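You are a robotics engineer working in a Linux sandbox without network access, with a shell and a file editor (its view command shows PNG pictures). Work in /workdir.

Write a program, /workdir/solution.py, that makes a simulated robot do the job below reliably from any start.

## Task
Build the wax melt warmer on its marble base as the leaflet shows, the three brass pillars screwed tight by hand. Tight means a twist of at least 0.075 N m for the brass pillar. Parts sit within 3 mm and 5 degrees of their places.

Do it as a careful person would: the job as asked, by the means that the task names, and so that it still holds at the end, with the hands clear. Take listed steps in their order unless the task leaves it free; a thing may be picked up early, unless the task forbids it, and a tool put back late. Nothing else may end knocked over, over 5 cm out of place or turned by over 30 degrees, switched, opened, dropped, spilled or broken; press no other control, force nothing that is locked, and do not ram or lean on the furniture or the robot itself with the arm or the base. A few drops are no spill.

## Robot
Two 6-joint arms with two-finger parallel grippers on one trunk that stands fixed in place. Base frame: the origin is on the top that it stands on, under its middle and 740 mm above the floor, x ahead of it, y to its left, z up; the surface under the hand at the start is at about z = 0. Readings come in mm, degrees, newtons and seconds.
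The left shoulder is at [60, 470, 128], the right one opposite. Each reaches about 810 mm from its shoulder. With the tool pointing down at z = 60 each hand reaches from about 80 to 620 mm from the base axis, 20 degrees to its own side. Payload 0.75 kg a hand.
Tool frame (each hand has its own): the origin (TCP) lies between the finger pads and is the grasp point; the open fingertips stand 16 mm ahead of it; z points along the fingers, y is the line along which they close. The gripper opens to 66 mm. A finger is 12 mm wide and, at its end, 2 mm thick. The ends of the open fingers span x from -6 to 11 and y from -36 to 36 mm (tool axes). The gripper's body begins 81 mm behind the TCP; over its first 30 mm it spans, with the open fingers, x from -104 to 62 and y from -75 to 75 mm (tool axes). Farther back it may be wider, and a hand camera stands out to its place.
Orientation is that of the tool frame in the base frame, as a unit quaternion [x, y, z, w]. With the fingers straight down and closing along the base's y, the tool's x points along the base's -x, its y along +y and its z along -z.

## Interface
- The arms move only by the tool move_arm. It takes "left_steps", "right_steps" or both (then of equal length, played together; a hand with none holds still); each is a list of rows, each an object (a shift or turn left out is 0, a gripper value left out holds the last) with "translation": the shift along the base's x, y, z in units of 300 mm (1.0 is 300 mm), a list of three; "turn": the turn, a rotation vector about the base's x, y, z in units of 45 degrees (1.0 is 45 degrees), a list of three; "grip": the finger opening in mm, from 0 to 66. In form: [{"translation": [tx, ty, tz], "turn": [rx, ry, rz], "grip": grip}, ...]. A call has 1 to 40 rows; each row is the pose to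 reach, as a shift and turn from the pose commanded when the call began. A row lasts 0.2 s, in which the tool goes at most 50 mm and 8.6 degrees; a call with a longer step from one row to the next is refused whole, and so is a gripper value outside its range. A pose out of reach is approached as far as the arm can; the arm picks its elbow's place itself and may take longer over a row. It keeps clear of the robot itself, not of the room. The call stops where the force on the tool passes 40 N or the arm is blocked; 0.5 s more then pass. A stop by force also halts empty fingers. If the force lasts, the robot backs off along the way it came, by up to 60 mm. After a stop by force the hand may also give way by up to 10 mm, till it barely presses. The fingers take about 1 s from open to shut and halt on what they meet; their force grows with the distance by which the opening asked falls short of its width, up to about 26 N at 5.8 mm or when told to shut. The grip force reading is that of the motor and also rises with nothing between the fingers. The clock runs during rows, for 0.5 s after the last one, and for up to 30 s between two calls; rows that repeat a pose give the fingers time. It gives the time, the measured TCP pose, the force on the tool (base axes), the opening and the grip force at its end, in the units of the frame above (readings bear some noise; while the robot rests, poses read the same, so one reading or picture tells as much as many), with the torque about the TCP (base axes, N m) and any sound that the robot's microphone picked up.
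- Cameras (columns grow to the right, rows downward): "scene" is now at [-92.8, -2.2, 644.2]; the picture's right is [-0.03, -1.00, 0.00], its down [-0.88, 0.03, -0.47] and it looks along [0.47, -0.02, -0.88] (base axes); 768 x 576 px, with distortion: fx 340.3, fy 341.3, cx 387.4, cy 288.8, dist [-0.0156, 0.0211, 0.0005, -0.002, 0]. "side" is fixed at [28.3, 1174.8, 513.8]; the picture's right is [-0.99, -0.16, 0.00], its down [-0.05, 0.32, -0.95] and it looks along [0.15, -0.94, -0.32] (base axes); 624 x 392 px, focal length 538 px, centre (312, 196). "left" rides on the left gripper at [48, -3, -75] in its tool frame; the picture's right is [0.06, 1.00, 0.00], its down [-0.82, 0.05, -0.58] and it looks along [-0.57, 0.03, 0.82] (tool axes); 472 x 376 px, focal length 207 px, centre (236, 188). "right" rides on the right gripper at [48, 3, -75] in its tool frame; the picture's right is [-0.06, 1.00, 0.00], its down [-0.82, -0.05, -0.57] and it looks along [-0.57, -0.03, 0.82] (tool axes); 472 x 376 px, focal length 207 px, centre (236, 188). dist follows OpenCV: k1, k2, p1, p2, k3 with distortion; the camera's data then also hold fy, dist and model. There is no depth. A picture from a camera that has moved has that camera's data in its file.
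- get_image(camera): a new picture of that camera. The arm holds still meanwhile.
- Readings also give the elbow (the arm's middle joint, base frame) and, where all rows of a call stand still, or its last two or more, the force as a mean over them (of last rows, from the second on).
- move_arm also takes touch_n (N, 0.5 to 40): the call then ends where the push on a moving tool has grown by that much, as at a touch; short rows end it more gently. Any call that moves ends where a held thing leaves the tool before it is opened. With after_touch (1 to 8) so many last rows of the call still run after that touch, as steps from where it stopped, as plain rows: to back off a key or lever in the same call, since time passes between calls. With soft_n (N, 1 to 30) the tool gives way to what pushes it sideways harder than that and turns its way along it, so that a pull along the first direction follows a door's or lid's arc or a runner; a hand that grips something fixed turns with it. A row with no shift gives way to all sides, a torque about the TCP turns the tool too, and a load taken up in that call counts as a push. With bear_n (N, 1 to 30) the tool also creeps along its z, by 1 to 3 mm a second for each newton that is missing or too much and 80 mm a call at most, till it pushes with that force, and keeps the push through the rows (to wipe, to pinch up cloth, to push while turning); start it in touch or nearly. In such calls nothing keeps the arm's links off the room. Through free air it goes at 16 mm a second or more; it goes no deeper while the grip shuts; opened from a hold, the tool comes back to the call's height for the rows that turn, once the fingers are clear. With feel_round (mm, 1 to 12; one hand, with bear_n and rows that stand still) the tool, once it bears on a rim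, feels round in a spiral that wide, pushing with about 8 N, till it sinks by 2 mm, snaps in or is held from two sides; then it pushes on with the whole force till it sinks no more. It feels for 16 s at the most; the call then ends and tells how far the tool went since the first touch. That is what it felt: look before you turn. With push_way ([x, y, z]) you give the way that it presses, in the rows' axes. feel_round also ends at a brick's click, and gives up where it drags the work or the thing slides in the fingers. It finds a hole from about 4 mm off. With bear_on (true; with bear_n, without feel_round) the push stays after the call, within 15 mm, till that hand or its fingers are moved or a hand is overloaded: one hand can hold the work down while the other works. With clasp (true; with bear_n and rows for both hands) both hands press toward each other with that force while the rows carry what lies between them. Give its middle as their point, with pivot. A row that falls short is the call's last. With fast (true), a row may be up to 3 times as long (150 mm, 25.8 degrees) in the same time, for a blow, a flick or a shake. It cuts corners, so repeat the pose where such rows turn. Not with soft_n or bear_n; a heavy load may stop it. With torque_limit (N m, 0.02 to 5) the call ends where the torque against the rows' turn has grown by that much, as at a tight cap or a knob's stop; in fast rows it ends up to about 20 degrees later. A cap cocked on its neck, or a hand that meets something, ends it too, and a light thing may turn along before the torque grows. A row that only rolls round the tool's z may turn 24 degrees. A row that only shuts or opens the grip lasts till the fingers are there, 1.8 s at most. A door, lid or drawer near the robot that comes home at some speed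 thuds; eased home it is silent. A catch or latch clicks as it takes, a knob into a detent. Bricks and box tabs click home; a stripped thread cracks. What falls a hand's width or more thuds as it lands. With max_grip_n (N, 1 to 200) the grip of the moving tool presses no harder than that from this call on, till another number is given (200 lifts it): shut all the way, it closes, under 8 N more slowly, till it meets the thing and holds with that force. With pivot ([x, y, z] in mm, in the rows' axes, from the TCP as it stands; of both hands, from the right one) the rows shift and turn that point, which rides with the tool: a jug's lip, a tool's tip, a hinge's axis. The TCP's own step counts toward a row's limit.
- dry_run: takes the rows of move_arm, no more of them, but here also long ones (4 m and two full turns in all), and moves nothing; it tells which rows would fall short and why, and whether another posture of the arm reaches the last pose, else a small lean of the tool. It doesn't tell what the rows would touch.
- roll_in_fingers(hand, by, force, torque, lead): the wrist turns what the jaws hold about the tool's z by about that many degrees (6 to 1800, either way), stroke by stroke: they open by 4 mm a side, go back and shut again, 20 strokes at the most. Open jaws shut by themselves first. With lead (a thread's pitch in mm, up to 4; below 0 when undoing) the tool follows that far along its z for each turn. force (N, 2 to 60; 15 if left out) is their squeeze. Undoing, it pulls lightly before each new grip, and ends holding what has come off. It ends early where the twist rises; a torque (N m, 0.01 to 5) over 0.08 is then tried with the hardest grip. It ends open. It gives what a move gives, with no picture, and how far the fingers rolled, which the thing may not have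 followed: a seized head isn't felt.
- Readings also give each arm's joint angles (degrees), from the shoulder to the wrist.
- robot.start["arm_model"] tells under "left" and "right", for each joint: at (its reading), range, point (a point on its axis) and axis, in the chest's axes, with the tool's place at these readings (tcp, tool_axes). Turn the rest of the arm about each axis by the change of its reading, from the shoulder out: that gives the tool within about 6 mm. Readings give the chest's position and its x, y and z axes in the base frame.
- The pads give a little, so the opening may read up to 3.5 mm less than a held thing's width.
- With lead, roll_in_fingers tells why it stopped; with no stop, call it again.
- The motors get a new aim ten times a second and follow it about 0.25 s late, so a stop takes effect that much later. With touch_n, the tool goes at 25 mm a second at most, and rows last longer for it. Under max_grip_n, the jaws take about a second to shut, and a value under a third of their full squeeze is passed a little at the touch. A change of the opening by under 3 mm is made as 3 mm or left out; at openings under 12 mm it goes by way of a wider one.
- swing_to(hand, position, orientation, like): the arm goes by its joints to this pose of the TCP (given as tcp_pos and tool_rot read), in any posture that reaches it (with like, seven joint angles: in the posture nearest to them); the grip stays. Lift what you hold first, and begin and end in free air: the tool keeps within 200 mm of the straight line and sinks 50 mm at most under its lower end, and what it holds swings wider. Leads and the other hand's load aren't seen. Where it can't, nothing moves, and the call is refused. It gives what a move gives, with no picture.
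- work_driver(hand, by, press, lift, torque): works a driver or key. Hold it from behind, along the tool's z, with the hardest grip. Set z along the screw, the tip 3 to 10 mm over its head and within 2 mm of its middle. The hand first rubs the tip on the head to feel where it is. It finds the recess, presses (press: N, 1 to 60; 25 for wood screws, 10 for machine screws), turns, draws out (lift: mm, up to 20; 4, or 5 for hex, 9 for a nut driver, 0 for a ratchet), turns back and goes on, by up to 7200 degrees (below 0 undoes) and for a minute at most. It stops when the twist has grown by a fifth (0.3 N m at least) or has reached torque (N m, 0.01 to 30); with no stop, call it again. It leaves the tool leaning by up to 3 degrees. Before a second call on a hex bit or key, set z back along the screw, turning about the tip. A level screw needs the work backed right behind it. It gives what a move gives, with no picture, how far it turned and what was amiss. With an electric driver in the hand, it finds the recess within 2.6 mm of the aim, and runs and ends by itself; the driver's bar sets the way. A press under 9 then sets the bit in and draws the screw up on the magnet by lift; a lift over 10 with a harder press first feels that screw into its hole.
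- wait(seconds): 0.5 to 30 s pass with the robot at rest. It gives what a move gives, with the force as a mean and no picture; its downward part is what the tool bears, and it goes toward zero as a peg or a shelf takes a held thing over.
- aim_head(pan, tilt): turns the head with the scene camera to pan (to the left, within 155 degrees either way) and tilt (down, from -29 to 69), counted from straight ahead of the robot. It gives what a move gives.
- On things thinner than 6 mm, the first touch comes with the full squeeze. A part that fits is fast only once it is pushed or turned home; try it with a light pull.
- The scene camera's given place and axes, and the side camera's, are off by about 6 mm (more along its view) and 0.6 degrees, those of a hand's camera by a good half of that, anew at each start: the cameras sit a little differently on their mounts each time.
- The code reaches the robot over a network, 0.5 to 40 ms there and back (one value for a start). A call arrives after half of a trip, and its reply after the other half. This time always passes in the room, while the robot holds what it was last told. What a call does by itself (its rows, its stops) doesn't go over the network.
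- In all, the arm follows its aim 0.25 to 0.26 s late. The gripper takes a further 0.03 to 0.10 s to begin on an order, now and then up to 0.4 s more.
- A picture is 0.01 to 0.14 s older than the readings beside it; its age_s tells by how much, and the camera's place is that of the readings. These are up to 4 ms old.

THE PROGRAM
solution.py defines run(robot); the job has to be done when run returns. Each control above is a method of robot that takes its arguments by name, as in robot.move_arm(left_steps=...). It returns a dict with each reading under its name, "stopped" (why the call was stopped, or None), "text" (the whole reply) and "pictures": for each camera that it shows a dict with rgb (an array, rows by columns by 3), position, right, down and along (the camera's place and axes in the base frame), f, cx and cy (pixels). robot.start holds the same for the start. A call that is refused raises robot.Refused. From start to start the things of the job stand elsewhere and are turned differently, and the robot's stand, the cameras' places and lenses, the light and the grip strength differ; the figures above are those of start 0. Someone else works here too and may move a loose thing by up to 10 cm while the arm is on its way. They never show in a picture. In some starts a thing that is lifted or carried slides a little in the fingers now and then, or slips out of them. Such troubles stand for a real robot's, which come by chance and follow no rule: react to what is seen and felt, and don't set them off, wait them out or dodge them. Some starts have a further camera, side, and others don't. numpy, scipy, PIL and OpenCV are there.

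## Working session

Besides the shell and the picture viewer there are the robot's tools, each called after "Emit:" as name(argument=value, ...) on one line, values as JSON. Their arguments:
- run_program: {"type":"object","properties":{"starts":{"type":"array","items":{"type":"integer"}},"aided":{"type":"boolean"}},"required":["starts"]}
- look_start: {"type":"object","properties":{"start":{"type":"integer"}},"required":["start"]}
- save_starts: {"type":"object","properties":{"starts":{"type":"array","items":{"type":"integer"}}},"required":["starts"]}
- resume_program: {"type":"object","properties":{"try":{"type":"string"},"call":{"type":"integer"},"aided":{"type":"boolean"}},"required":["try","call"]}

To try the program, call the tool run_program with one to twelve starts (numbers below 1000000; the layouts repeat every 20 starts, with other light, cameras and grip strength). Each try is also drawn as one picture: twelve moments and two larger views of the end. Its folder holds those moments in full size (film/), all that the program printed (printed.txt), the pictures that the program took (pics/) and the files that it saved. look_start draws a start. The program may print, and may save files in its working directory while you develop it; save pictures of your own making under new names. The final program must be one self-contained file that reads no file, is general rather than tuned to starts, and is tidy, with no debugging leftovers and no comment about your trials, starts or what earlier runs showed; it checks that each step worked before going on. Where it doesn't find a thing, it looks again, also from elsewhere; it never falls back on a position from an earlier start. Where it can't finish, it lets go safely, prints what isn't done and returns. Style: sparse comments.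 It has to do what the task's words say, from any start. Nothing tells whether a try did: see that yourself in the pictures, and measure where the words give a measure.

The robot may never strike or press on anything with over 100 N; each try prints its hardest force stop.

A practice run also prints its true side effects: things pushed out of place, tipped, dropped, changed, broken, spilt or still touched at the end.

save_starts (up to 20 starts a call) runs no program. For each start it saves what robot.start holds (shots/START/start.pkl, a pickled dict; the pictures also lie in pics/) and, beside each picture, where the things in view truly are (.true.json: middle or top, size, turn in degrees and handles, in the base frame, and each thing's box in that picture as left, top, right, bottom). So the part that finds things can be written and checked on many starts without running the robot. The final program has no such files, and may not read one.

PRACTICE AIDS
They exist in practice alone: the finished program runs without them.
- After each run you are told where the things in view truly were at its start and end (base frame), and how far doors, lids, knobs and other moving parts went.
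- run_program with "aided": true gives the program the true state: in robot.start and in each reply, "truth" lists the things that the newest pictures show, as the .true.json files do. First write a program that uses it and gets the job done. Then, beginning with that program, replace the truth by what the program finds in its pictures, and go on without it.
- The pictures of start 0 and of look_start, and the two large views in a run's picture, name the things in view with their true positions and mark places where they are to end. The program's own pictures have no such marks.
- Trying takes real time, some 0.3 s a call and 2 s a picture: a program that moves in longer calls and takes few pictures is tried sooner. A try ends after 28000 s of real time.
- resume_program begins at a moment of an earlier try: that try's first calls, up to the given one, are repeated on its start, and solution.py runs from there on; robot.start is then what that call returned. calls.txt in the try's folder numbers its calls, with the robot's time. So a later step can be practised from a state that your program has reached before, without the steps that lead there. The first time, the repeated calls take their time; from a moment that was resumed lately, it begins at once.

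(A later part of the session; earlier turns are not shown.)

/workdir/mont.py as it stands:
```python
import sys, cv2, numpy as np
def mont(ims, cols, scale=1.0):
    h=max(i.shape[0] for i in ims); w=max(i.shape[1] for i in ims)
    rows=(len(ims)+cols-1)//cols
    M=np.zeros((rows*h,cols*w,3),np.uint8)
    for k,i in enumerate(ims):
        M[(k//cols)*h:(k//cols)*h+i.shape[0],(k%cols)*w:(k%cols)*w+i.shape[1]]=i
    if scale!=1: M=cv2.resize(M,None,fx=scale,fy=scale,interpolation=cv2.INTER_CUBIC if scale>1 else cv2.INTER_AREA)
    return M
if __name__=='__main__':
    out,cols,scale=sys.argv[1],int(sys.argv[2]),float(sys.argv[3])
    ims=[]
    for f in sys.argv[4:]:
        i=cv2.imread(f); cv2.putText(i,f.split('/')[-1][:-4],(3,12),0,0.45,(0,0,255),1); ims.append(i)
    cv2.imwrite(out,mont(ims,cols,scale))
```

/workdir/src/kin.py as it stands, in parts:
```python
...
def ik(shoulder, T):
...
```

```bash
cd /workdir; ls runs/003_start0; python3 -c "
from src.kin import *
import pickle
np.set_printoptions(suppress=True,linewidth=200,precision=2)
L=pickle.load(open('runs/003_start0/log.pkl','rb'))
for i,e in enumerate(L):
    if e['h']!='left' or 'pic' in e or i>106: continue
    sh=np.array([60,470,128.2])
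    qc,_=ik(sh,e['cmd']); qm,d=ik(sh,e['M'])
    if 31<i<54 and i%2 or 54<i<82 and i%2 or i>82 and i%2: continue
    print(i,e['tag'],e['cmd'][:3,3].round(1),(e['M'][:3,3]-e['cmd'][:3,3]).round(1),'dq',(qm-qc).round(2),'q',qm[:3].round(2),e['o'].get('left_mean force'))
"
```

```text
calls.txt
film
film.png
log.pkl
pics
printed.txt
solution.py
1  [292.3   8.3 170. ] [0.1 4.9 4.8] dq [ 0.63 -0.91  0.65 -0.95  0.49  0.27] q [-62.67  33.35  51.22] [-3.21, 6.5, -1.72]
2  [301.3  -9.6 150. ] [0.  3.3 4.9] dq [ 0.49 -0.67  0.27 -0.89  0.54  0.19] q [-62.8   39.3   44.59] [-4.44, 9.8, -3.68]
3 wait [301.3  -9.6 150. ] [-0.3  2.9  4.9] dq [ 0.45 -0.59  0.13 -0.89  0.59  0.14] q [-62.85  39.37  44.46] [-4.84, 10.02, -3.27]
4 wait [301.3  -9.6 150. ] [-0.3  2.7  4.8] dq [ 0.45 -0.72  0.38 -0.93  0.32  0.14] q [-62.85  39.24  44.71] [-4.22, 8.79, -2.71]
5 wait [301.3  -9.6 150. ] [-0.4  2.5  4.8] dq [ 0.43 -0.68  0.3  -0.93  0.35  0.12] q [-62.86  39.29  44.63] [-3.98, 7.92, -2.37]
6 step [301.3  -9.6 152. ] [-0.7  3.   4.5] dq [ 0.41 -0.7   0.39 -0.89  0.44  0.2 ] q [-62.88  39.34  44.2 ] [-4.91, 10.44, -3.61]
7 step [301.3  -9.6 154. ] [-0.7  2.6  4.2] dq [ 0.39 -0.58  0.25 -0.89  0.47  0.17] q [-62.9   39.53  43.53] [-4.94, 10.85, -3.88]
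8 step [301.3  -9.6 156. ] [-0.4  2.2  4.1] dq [ 0.4  -0.41 -0.05 -0.89  0.59  0.17] q [-62.89  39.79  42.7 ] [-5.21, 10.82, -3.74]
9 step [301.3  -9.6 158. ] [-0.8  2.4  4.9] dq [ 0.37 -0.49 -0.05 -0.89  0.67  0.14] q [-62.92  39.8   42.15] [-4.93, 10.24, -3.81]
10 step [301.3  -9.6 160. ] [-0.7  2.4  3.9] dq [ 0.38 -0.52  0.2  -0.89  0.46  0.14] q [-62.91  39.87  41.83] [-5.21, 10.52, -3.7]
11 step [301.3  -9.6 162. ] [-0.7  2.   4. ] dq [ 0.36 -0.38 -0.08 -0.9   0.59  0.11] q [-62.93  40.12  40.98] [-5.34, 10.42, -3.96]
12 step [301.3  -9.6 164. ] [-0.8  2.3  2.8] dq [ 0.39 -0.44  0.26 -0.96  0.41  0.13] q [-62.9   40.17  40.72] [-5.41, 10.23, -3.77]
13 step [301.3  -9.6 166. ] [-1.   2.6  2.4] dq [ 0.39 -0.6   0.63 -0.96  0.2   0.12] q [-62.91  40.14  40.48] [-5.44, 9.71, -3.89]
14 step [301.3  -9.6 164. ] [-1.   2.5  4.4] dq [ 0.38 -0.44 -0.05 -0.96  0.72  0.27] q [-62.91  40.17  40.41] [-2.71, 6.08, -1.45]
15 step [301.3  -9.6 162. ] [-0.5  1.4  6.2] dq [ 0.35 -0.35 -0.57 -0.88  0.79  0.25] q [-62.95  40.15  40.49] [-1.14, 2.11, 0.6]
16 step [301.3  -9.6 160. ] [-0.6  1.6  5.1] dq [ 0.37 -0.38 -0.29 -0.93  0.64  0.12] q [-62.93  40.01  41.35] [1.52, -3.18, 2.99]
17 step [301.3  -9.6 158. ] [-0.5  1.2  4.7] dq [ 0.36 -0.27 -0.42 -0.93  0.66  0.11] q [-62.94  40.03  41.78] [2.0, -3.12, 3.12]
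18 step [301.3  -9.6 156. ] [-0.5  1.3  1.9] dq [ 0.33 -0.05 -0.28 -0.85  0.61  0.11] q [-62.96  40.15  42.47] [2.67, -4.8, 2.8]
19 step [301.3  -9.6 154. ] [-0.7  1.6  0.3] dq [ 0.37 -0.01 -0.04 -0.97  0.53  0.15] q [-62.92  40.11  43.25] [2.45, -5.15, 3.11]
20 step [301.3  -9.6 152. ] [-0.6  1.2  1.7] dq [ 0.4   0.12 -0.53 -1.07  0.84  0.16] q [-62.89  40.15  43.28] [2.65, -4.81, 2.77]
21 step [301.3  -9.6 150. ] [-0.5  1.5  0.4] dq [ 0.41  0.18 -0.38 -1.03  0.79  0.19] q [-62.89  40.14  43.94] [2.78, -5.36, 2.83]
22 step [301.3  -9.6 148. ] [-0.2  0.7  1.1] dq [ 0.41  0.3  -0.74 -1.07  0.87  0.19] q [-62.88  40.2   44.08] [3.11, -4.92, 2.53]
23 step [301.3  -9.6 146. ] [-0.3  0.5  1.5] dq [ 0.4   0.35 -0.91 -1.07  0.98  0.18] q [-62.9   40.19  44.41] [2.44, -4.94, 2.5]
24 step [301.3  -9.6 144. ] [-0.6  1.  -0.9] dq [ 0.36  0.45 -0.62 -0.99  0.92  0.17] q [-62.93  40.24  45.17] [2.71, -5.69, 2.51]
25 step [301.3  -9.6 142. ] [-0.3  0.6 -0.7] dq [ 0.39  0.43 -0.63 -1.03  0.78  0.19] q [-62.91  40.17  45.63] [2.97, -5.52, 2.71]
26 step [301.3  -9.6 144. ] [-0.5  0.8 -3.1] dq [ 0.36  0.47 -0.23 -0.99  0.51  0.17] q [-62.93  40.25  45.56] [2.77, -5.05, 1.77]
27 step [301.3  -9.6 146. ] [-1.   1.8 -4.9] dq [ 0.37  0.34  0.34 -1.01  0.32  0.18] q [-62.92  40.18  45.65] [-2.44, 5.42, -2.87]
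28 step [301.3  -9.6 148. ] [-1.1  2.  -5.9] dq [ 0.37  0.23  0.72 -1.01  0.04  0.18] q [-62.92  40.13  45.55] [-3.14, 6.32, -3.1]
29 step [301.3  -9.6 150. ] [-1.3  2.2 -5.2] dq [ 0.36  0.15  0.74 -1.01  0.1   0.16] q [-62.93  40.12  45.06] [-3.32, 6.48, -3.21]
30 step [302.2 -11.4 150. ] [-1.3  2.6  1.3] dq [ 0.4  -0.44  0.56 -1.07  0.31  0.17] q [-62.9   40.22  43.63] [-4.89, 8.9, -3.46]
31 step [303.1 -13.2 150. ] [-1.4  2.7  4.2] dq [ 0.36 -0.81  0.67 -0.99  0.21  0.29] q [-62.93  40.57  42.44] [-5.48, 10.41, -3.65]
32 step [304. -15. 150.] [-1.3  2.7  3.9] dq [ 0.37 -0.82  0.75 -0.99  0.14  0.29] q [-62.92  41.3   41.16] [-5.87, 10.32, -3.73]
34 step [305.8 -18.5 150. ] [-1.1  2.5  4.1] dq [ 0.38 -0.77  0.63 -1.    0.21  0.27] q [-62.91  42.95  38.11] [-5.61, 10.7, -3.95]
36 step [307.6 -22.1 150. ] [-0.9  2.1  3.3] dq [ 0.38 -0.66  0.6  -1.    0.13  0.24] q [-62.92  44.83  34.79] [-6.07, 11.36, -3.34]
38 step [307.6 -22.1 150. ] [-0.2  0.5 -0.1] dq [ 0.36  0.55 -1.   -0.98  0.94  0.22] q [-62.94  46.05  33.19] [2.66, -5.21, 2.75]
40 step [305.8 -18.5 150. ] [ -0.1   0.6 -16.6] dq [ 0.4   2.19 -0.81 -1.03  0.96  0.19] q [-62.9   45.91  36.67] [6.73, -12.75, 2.43]
42 step [304. -15. 150.] [ -0.3   0.5 -16.9] dq [ 0.37  2.15 -0.66 -1.03  0.84  0.19] q [-62.92  44.28  39.75] [6.2, -12.81, 2.62]
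44 step [302.2 -11.4 150. ] [ -0.3   0.6 -15.7] dq [ 0.38  2.12 -0.79 -1.02  1.01  0.22] q [-62.92  42.78  42.28] [6.08, -12.37, 2.21]
46 step [300.4  -7.8 150. ] [ -0.1   0.6 -16.5] dq [ 0.38  1.97 -0.36 -0.96  0.62  0.19] q [-62.91  41.27  45.17] [6.28, -12.1, 2.18]
48 step [298.6  -4.2 150. ] [ -0.5   1.5 -15.1] dq [ 0.39  1.66 -0.04 -0.96  0.61  0.22] q [-62.9   39.67  47.79] [5.82, -11.36, 2.17]
50 step [298.6  -4.2 150. ] [ -1.1   2.2 -13.7] dq [ 0.38  1.23  0.46 -1.    0.38  0.21] q [-62.91  39.24  48.29] [-1.23, 2.82, -3.21]
52 step [300.4  -7.8 150. ] [-0.9  1.9  0.6] dq [ 0.37 -0.12  0.11 -0.97  0.5   0.17] q [-62.92  39.17  45.64] [-4.26, 8.15, -3.52]
54 step [303.   -8.7 150. ] [-2.1  0.9  3.9] dq [ 0.21 -0.38 -0.05 -0.99  0.51  0.15] q [-62.88  39.59  44.27] [-5.55, 10.12, -3.45]
56 step [306.6  -6.9 150. ] [-2.   0.9  3.8] dq [ 0.22 -0.36 -0.07 -0.99  0.52  0.16] q [-62.44  39.62  44.23] [-1.9, 3.36, -0.43]
58 step [310.2  -5.1 150. ] [-2.   0.7  3.3] dq [ 0.21 -0.31 -0.07 -0.99  0.47  0.15] q [-62.02  39.69  44.2 ] [-1.22, 2.39, 0.05]
60 step [313.8  -3.3 150. ] [-1.9  0.9  3. ] dq [ 0.22 -0.17 -0.26 -0.94  0.69  0.16] q [-61.58  39.86  43.95] [-0.94, 0.85, 0.69]
62 step [313.8  -3.3 150. ] [-0.6  1.9  2.5] dq [ 0.39 -0.28  0.03 -0.94  0.51  0.34] q [-61.41  39.75  44.24] [-0.45, 1.33, 0.52]
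64 step [310.2  -5.1 150. ] [0.8 2.1 2.5] dq [ 0.53 -0.12 -0.25 -0.95  0.63  0.48] q [-61.7   39.87  44.02] [-0.93, 2.68, -0.32]
66 step [306.6  -6.9 150. ] [1.2 2.4 3. ] dq [ 0.58 -0.15 -0.3  -0.95  0.7   0.52] q [-62.07  39.83  44.  ] [-1.13, 2.51, -0.2]
68 step [303.   -8.7 150. ] [1.2 2.3 2.3] dq [ 0.6  -0.04 -0.36 -1.01  0.74  0.53] q [-62.49  39.92  43.97] [0.97, -1.51, 2.3]
70 step [299.5 -10.5 150. ] [1.1 2.2 2.2] dq [ 0.59 -0.03 -0.35 -1.01  0.72  0.52] q [-62.92  39.93  43.97] [-2.79, 5.16, -1.47]
72 step [295.9 -12.3 150. ] [0.9 2.4 2. ] dq [ 0.57 -0.15 -0.1  -1.01  0.58  0.51] q [-63.36  39.83  44.2 ] [1.95, -3.5, 2.03]
74 step [295.9 -12.3 150. ] [-1.   1.4  1.4] dq [ 0.35 -0.16  0.02 -1.01  0.45  0.29] q [-63.59  39.82  44.32] [0.06, 0.43, 0.4]
76 step [299.5 -10.5 150. ] [-2.6  0.8  0.8] dq [ 0.17 -0.23  0.26 -1.01  0.29  0.11] q [-63.34  39.74  44.59] [0.98, -2.32, 1.75]
78 roll [301.3  -9.6 150. ] [-2.3  1.1  0.8] dq [ 0.2  -0.09  0.02 -0.98  0.55  0.48] q [-63.1   39.88  44.34] [-2.77, 5.07, -1.74]
80 roll [301.3  -9.6 150. ] [-2.   1.1  0.9] dq [ 0.23 -0.06 -0.06 -0.98  0.58  0.5 ] q [-63.07  39.91  44.27] [-2.77, 5.27, -1.64]
82 roll [301.3  -9.6 150. ] [-2.   1.2  1.8] dq [ 0.24 -0.06 -0.22 -0.99  0.75  0.09] q [-63.06  39.9   44.1 ] [-4.51, 8.68, -3.43]
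84 roll [301.3  -9.6 150. ] [-1.6  1.   2.4] dq [ 0.26  0.1  -0.64 -0.98  1.01  0.02] q [-63.03  40.07  43.69] [-0.26, -0.22, 1.02]
86 roll [301.3  -9.6 150. ] [-1.3  1.1  2.1] dq [ 0.33  0.06 -0.5  -1.07  0.87  0.08] q [-62.97  40.02  43.83] [-1.65, 3.3, -0.7]
88 roll [301.3  -9.6 150. ] [-1.4  1.   2. ] dq [ 0.28  0.14 -0.64 -0.97  0.99  0.45] q [-63.02  40.11  43.69] [2.07, -4.67, 2.79]
90 pitch [301.3  -9.6 150. ] [-2.   2.   4.5] dq [ 0.32 -0.85  0.68 -1.12  0.11  0.38] q [-62.97  40.34  42.79] [-5.24, 10.67, -3.51]
92 pitch [301.3  -9.6 150. ] [-1.7  1.7  4.2] dq [ 0.33 -1.12  1.25 -1.11 -0.44  0.44] q [-62.97  42.77  38.47] [-5.76, 10.76, -3.72]
94 pitch [301.3  -9.6 150. ] [-0.9  0.7 -2.7] dq [ 0.34  0.74 -0.81 -1.07  0.99  0.09] q [-62.95  44.64  36.41] [3.19, -5.84, 2.61]
96 pitch [301.3  -9.6 150. ] [ -1.1   0.7 -16.1] dq [ 0.34  1.96 -0.42 -1.11  0.81  0.16] q [-62.95  43.16  41.7 ] [6.16, -12.73, 2.38]
98 pitch [301.3  -9.6 150. ] [ -0.9   0.4 -16. ] dq [ 0.33  2.24 -0.94 -1.06  1.21  0.14] q [-62.97  41.04  45.47] [5.95, -11.92, 2.3]
100 pitch [301.3  -9.6 150. ] [ -1.    1.6 -10.2] dq [ 0.35  1.11 -0.04 -0.99  0.66  0.08] q [-62.94  39.92  46.37] [-1.71, 2.99, -3.11]
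102  [301.3  -9.6 150. ] [-1.2  2.  -3.7] dq [ 0.37 -0.21  1.1  -1.03 -0.31  0.17] q [-62.93  39.75  45.42] [-3.42, 6.59, -2.72]
104  [301.3  -9.6 150. ] [-1.4  1.6  3.8] dq [ 0.39  1.23 -2.93 -1.2   3.16 -0.21] q [-62.91  41.19  41.4 ] [-3.33, 6.1, -1.83]
106  [301.3  -9.6 150. ] [-0.6  2.8  3.5] dq [ 0.17  1.93 -4.15 -0.24  4.43 -0.18] q [-63.13  41.9   40.18] [-4.4, 9.38, -2.75]
```

```bash
cd /workdir; python3 -c "
from mont import *
import pickle
L=pickle.load(open('runs/003_start0/log.pkl','rb'))
P=[e for e in L if 'pic' in e]
print(len(P))
ims=[np.ascontiguousarray(e['pic']['rgb'][::-1,::-1,::-1]) for e in P]
for k,i in enumerate(ims): cv2.putText(i,str(k),(200,30),0,1,(0,0,255),2)
cv2.imwrite('v/a.png',mont(ims,8,0.5))
cv2.imwrite('v/b.png',cv2.resize(ims[10][130:376,60:410],None,fx=4,fy=4,interpolation=cv2.INTER_CUBIC))
print(P[10]['truth'][0])
"
```

```text
48
{'name': 'marble warmer base', 'centre': [308.0, -23.0, 15.0], 'size': [140.0, 140.0, 30.0], 'yaw': -100.0, 'tilt': 0, 'foot_top_z': [0.0, 30.0]}
```

View /workdir/v/a.png

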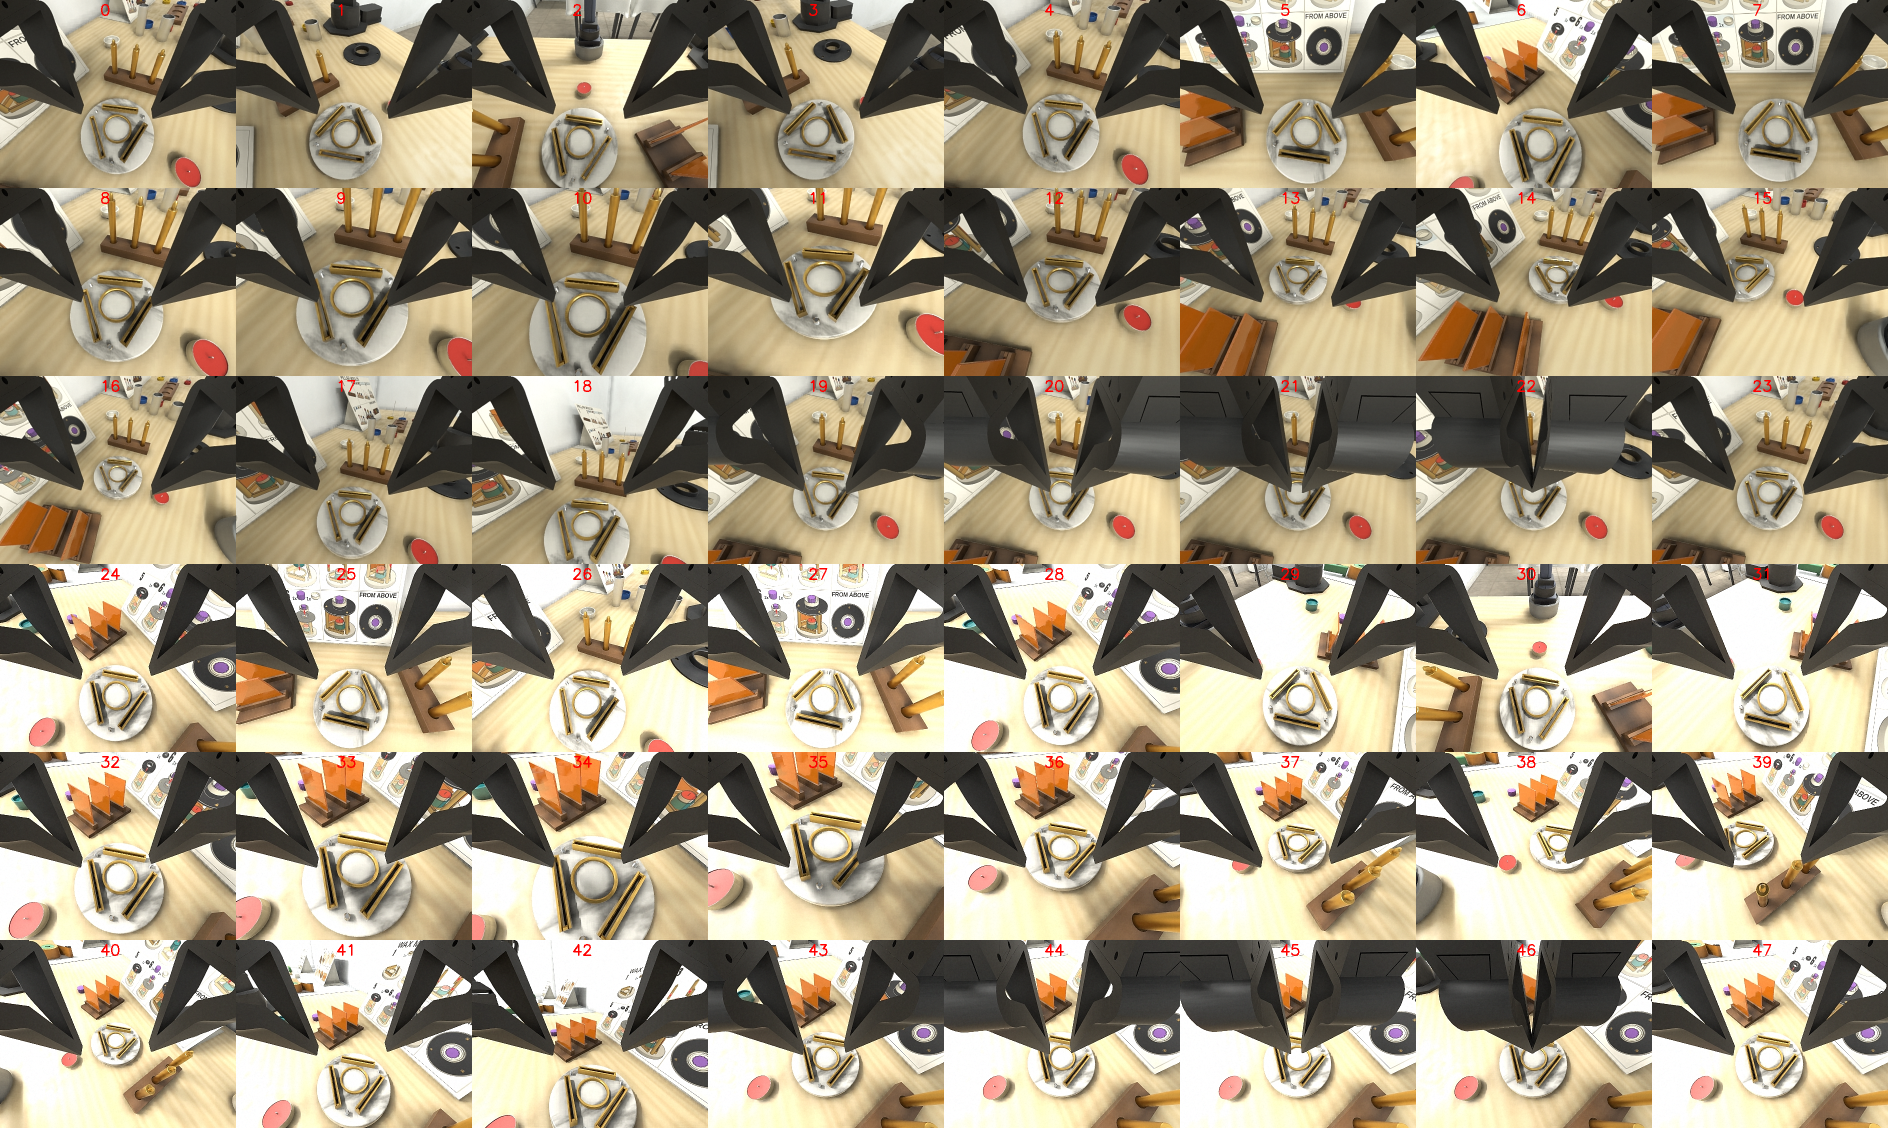

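View /workdir/v/b.png

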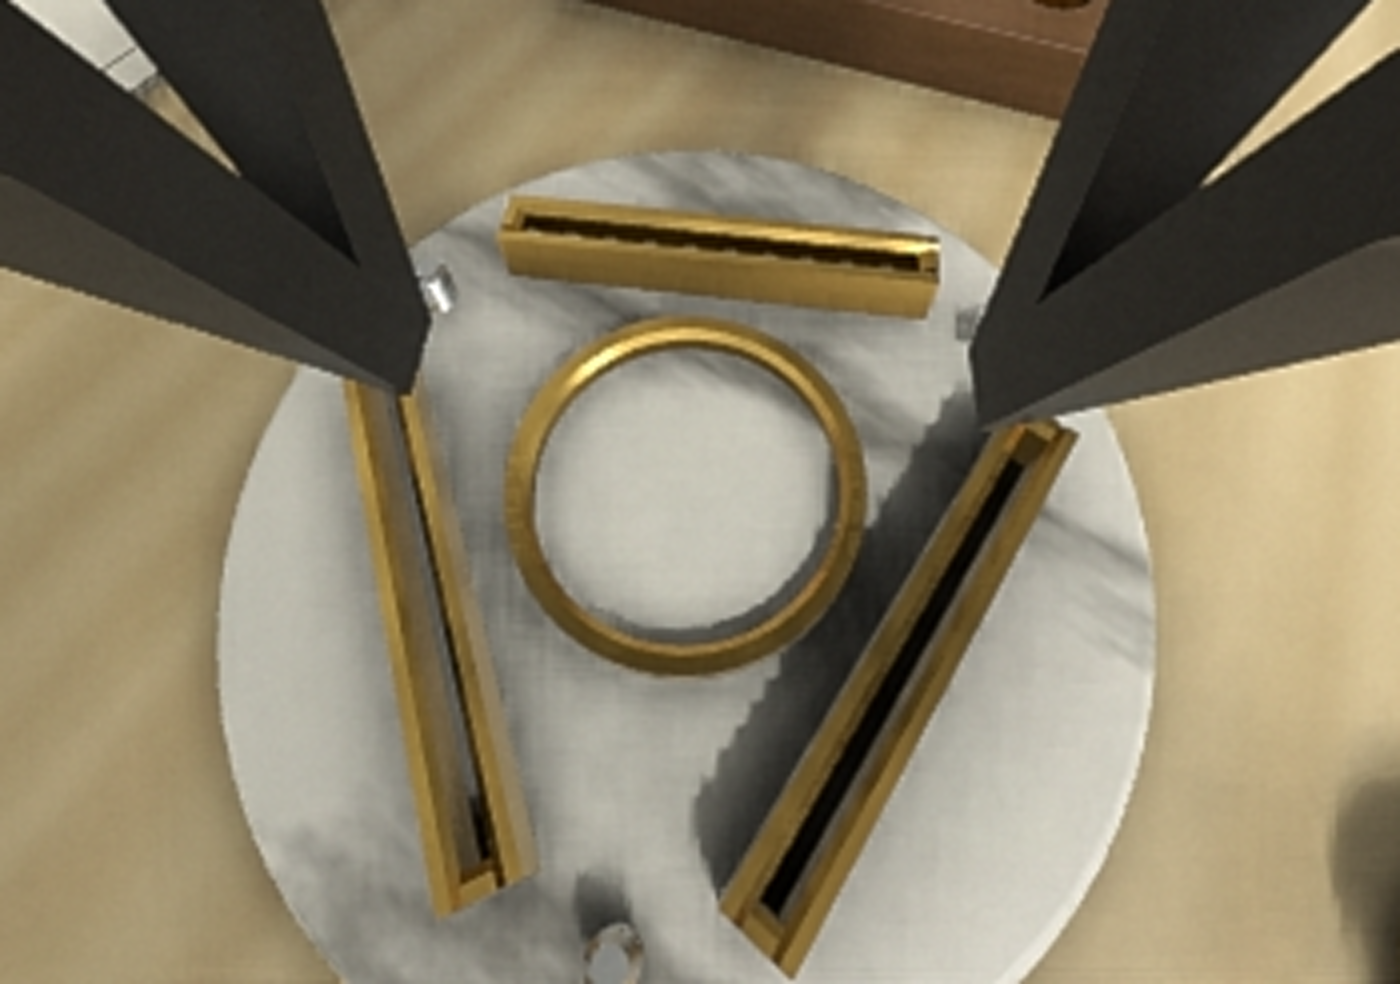

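```bash
cd /workdir; python3 -c "
from mont import *
ims=[]
for s in range(20):
    for h in ('left','right'):
        i=np.ascontiguousarray(cv2.imread(f'shots/{s}/pics/000_{h}.png')[::-1,::-1]); cv2.putText(i,str(s)+h[0],(200,30),0,1,(0,0,255),2); ims.append(i)
cv2.imwrite('v/a.png',mont(ims,8,0.5))
import pickle
L=pickle.load(open('runs/003_start0/log.pkl','rb'))
P=[e for e in L if 'pic' in e]
ims=[]
for k in (11,35):
    i=P[k]['pic']['rgb'][::-1,::-1][100:310,130:360].astype(np.float32)
    w=(i[...,0]-i[...,2])/(i[...,0]+i[...,2]+10)
    ims+=[i[...,::-1].astype(np.uint8),np.repeat(np.clip(w*350+30,0,255).astype(np.uint8)[...,None],3,2)]
cv2.imwrite('v/b.png',mont(ims,2,3))
"
```

```text
(no output)
```

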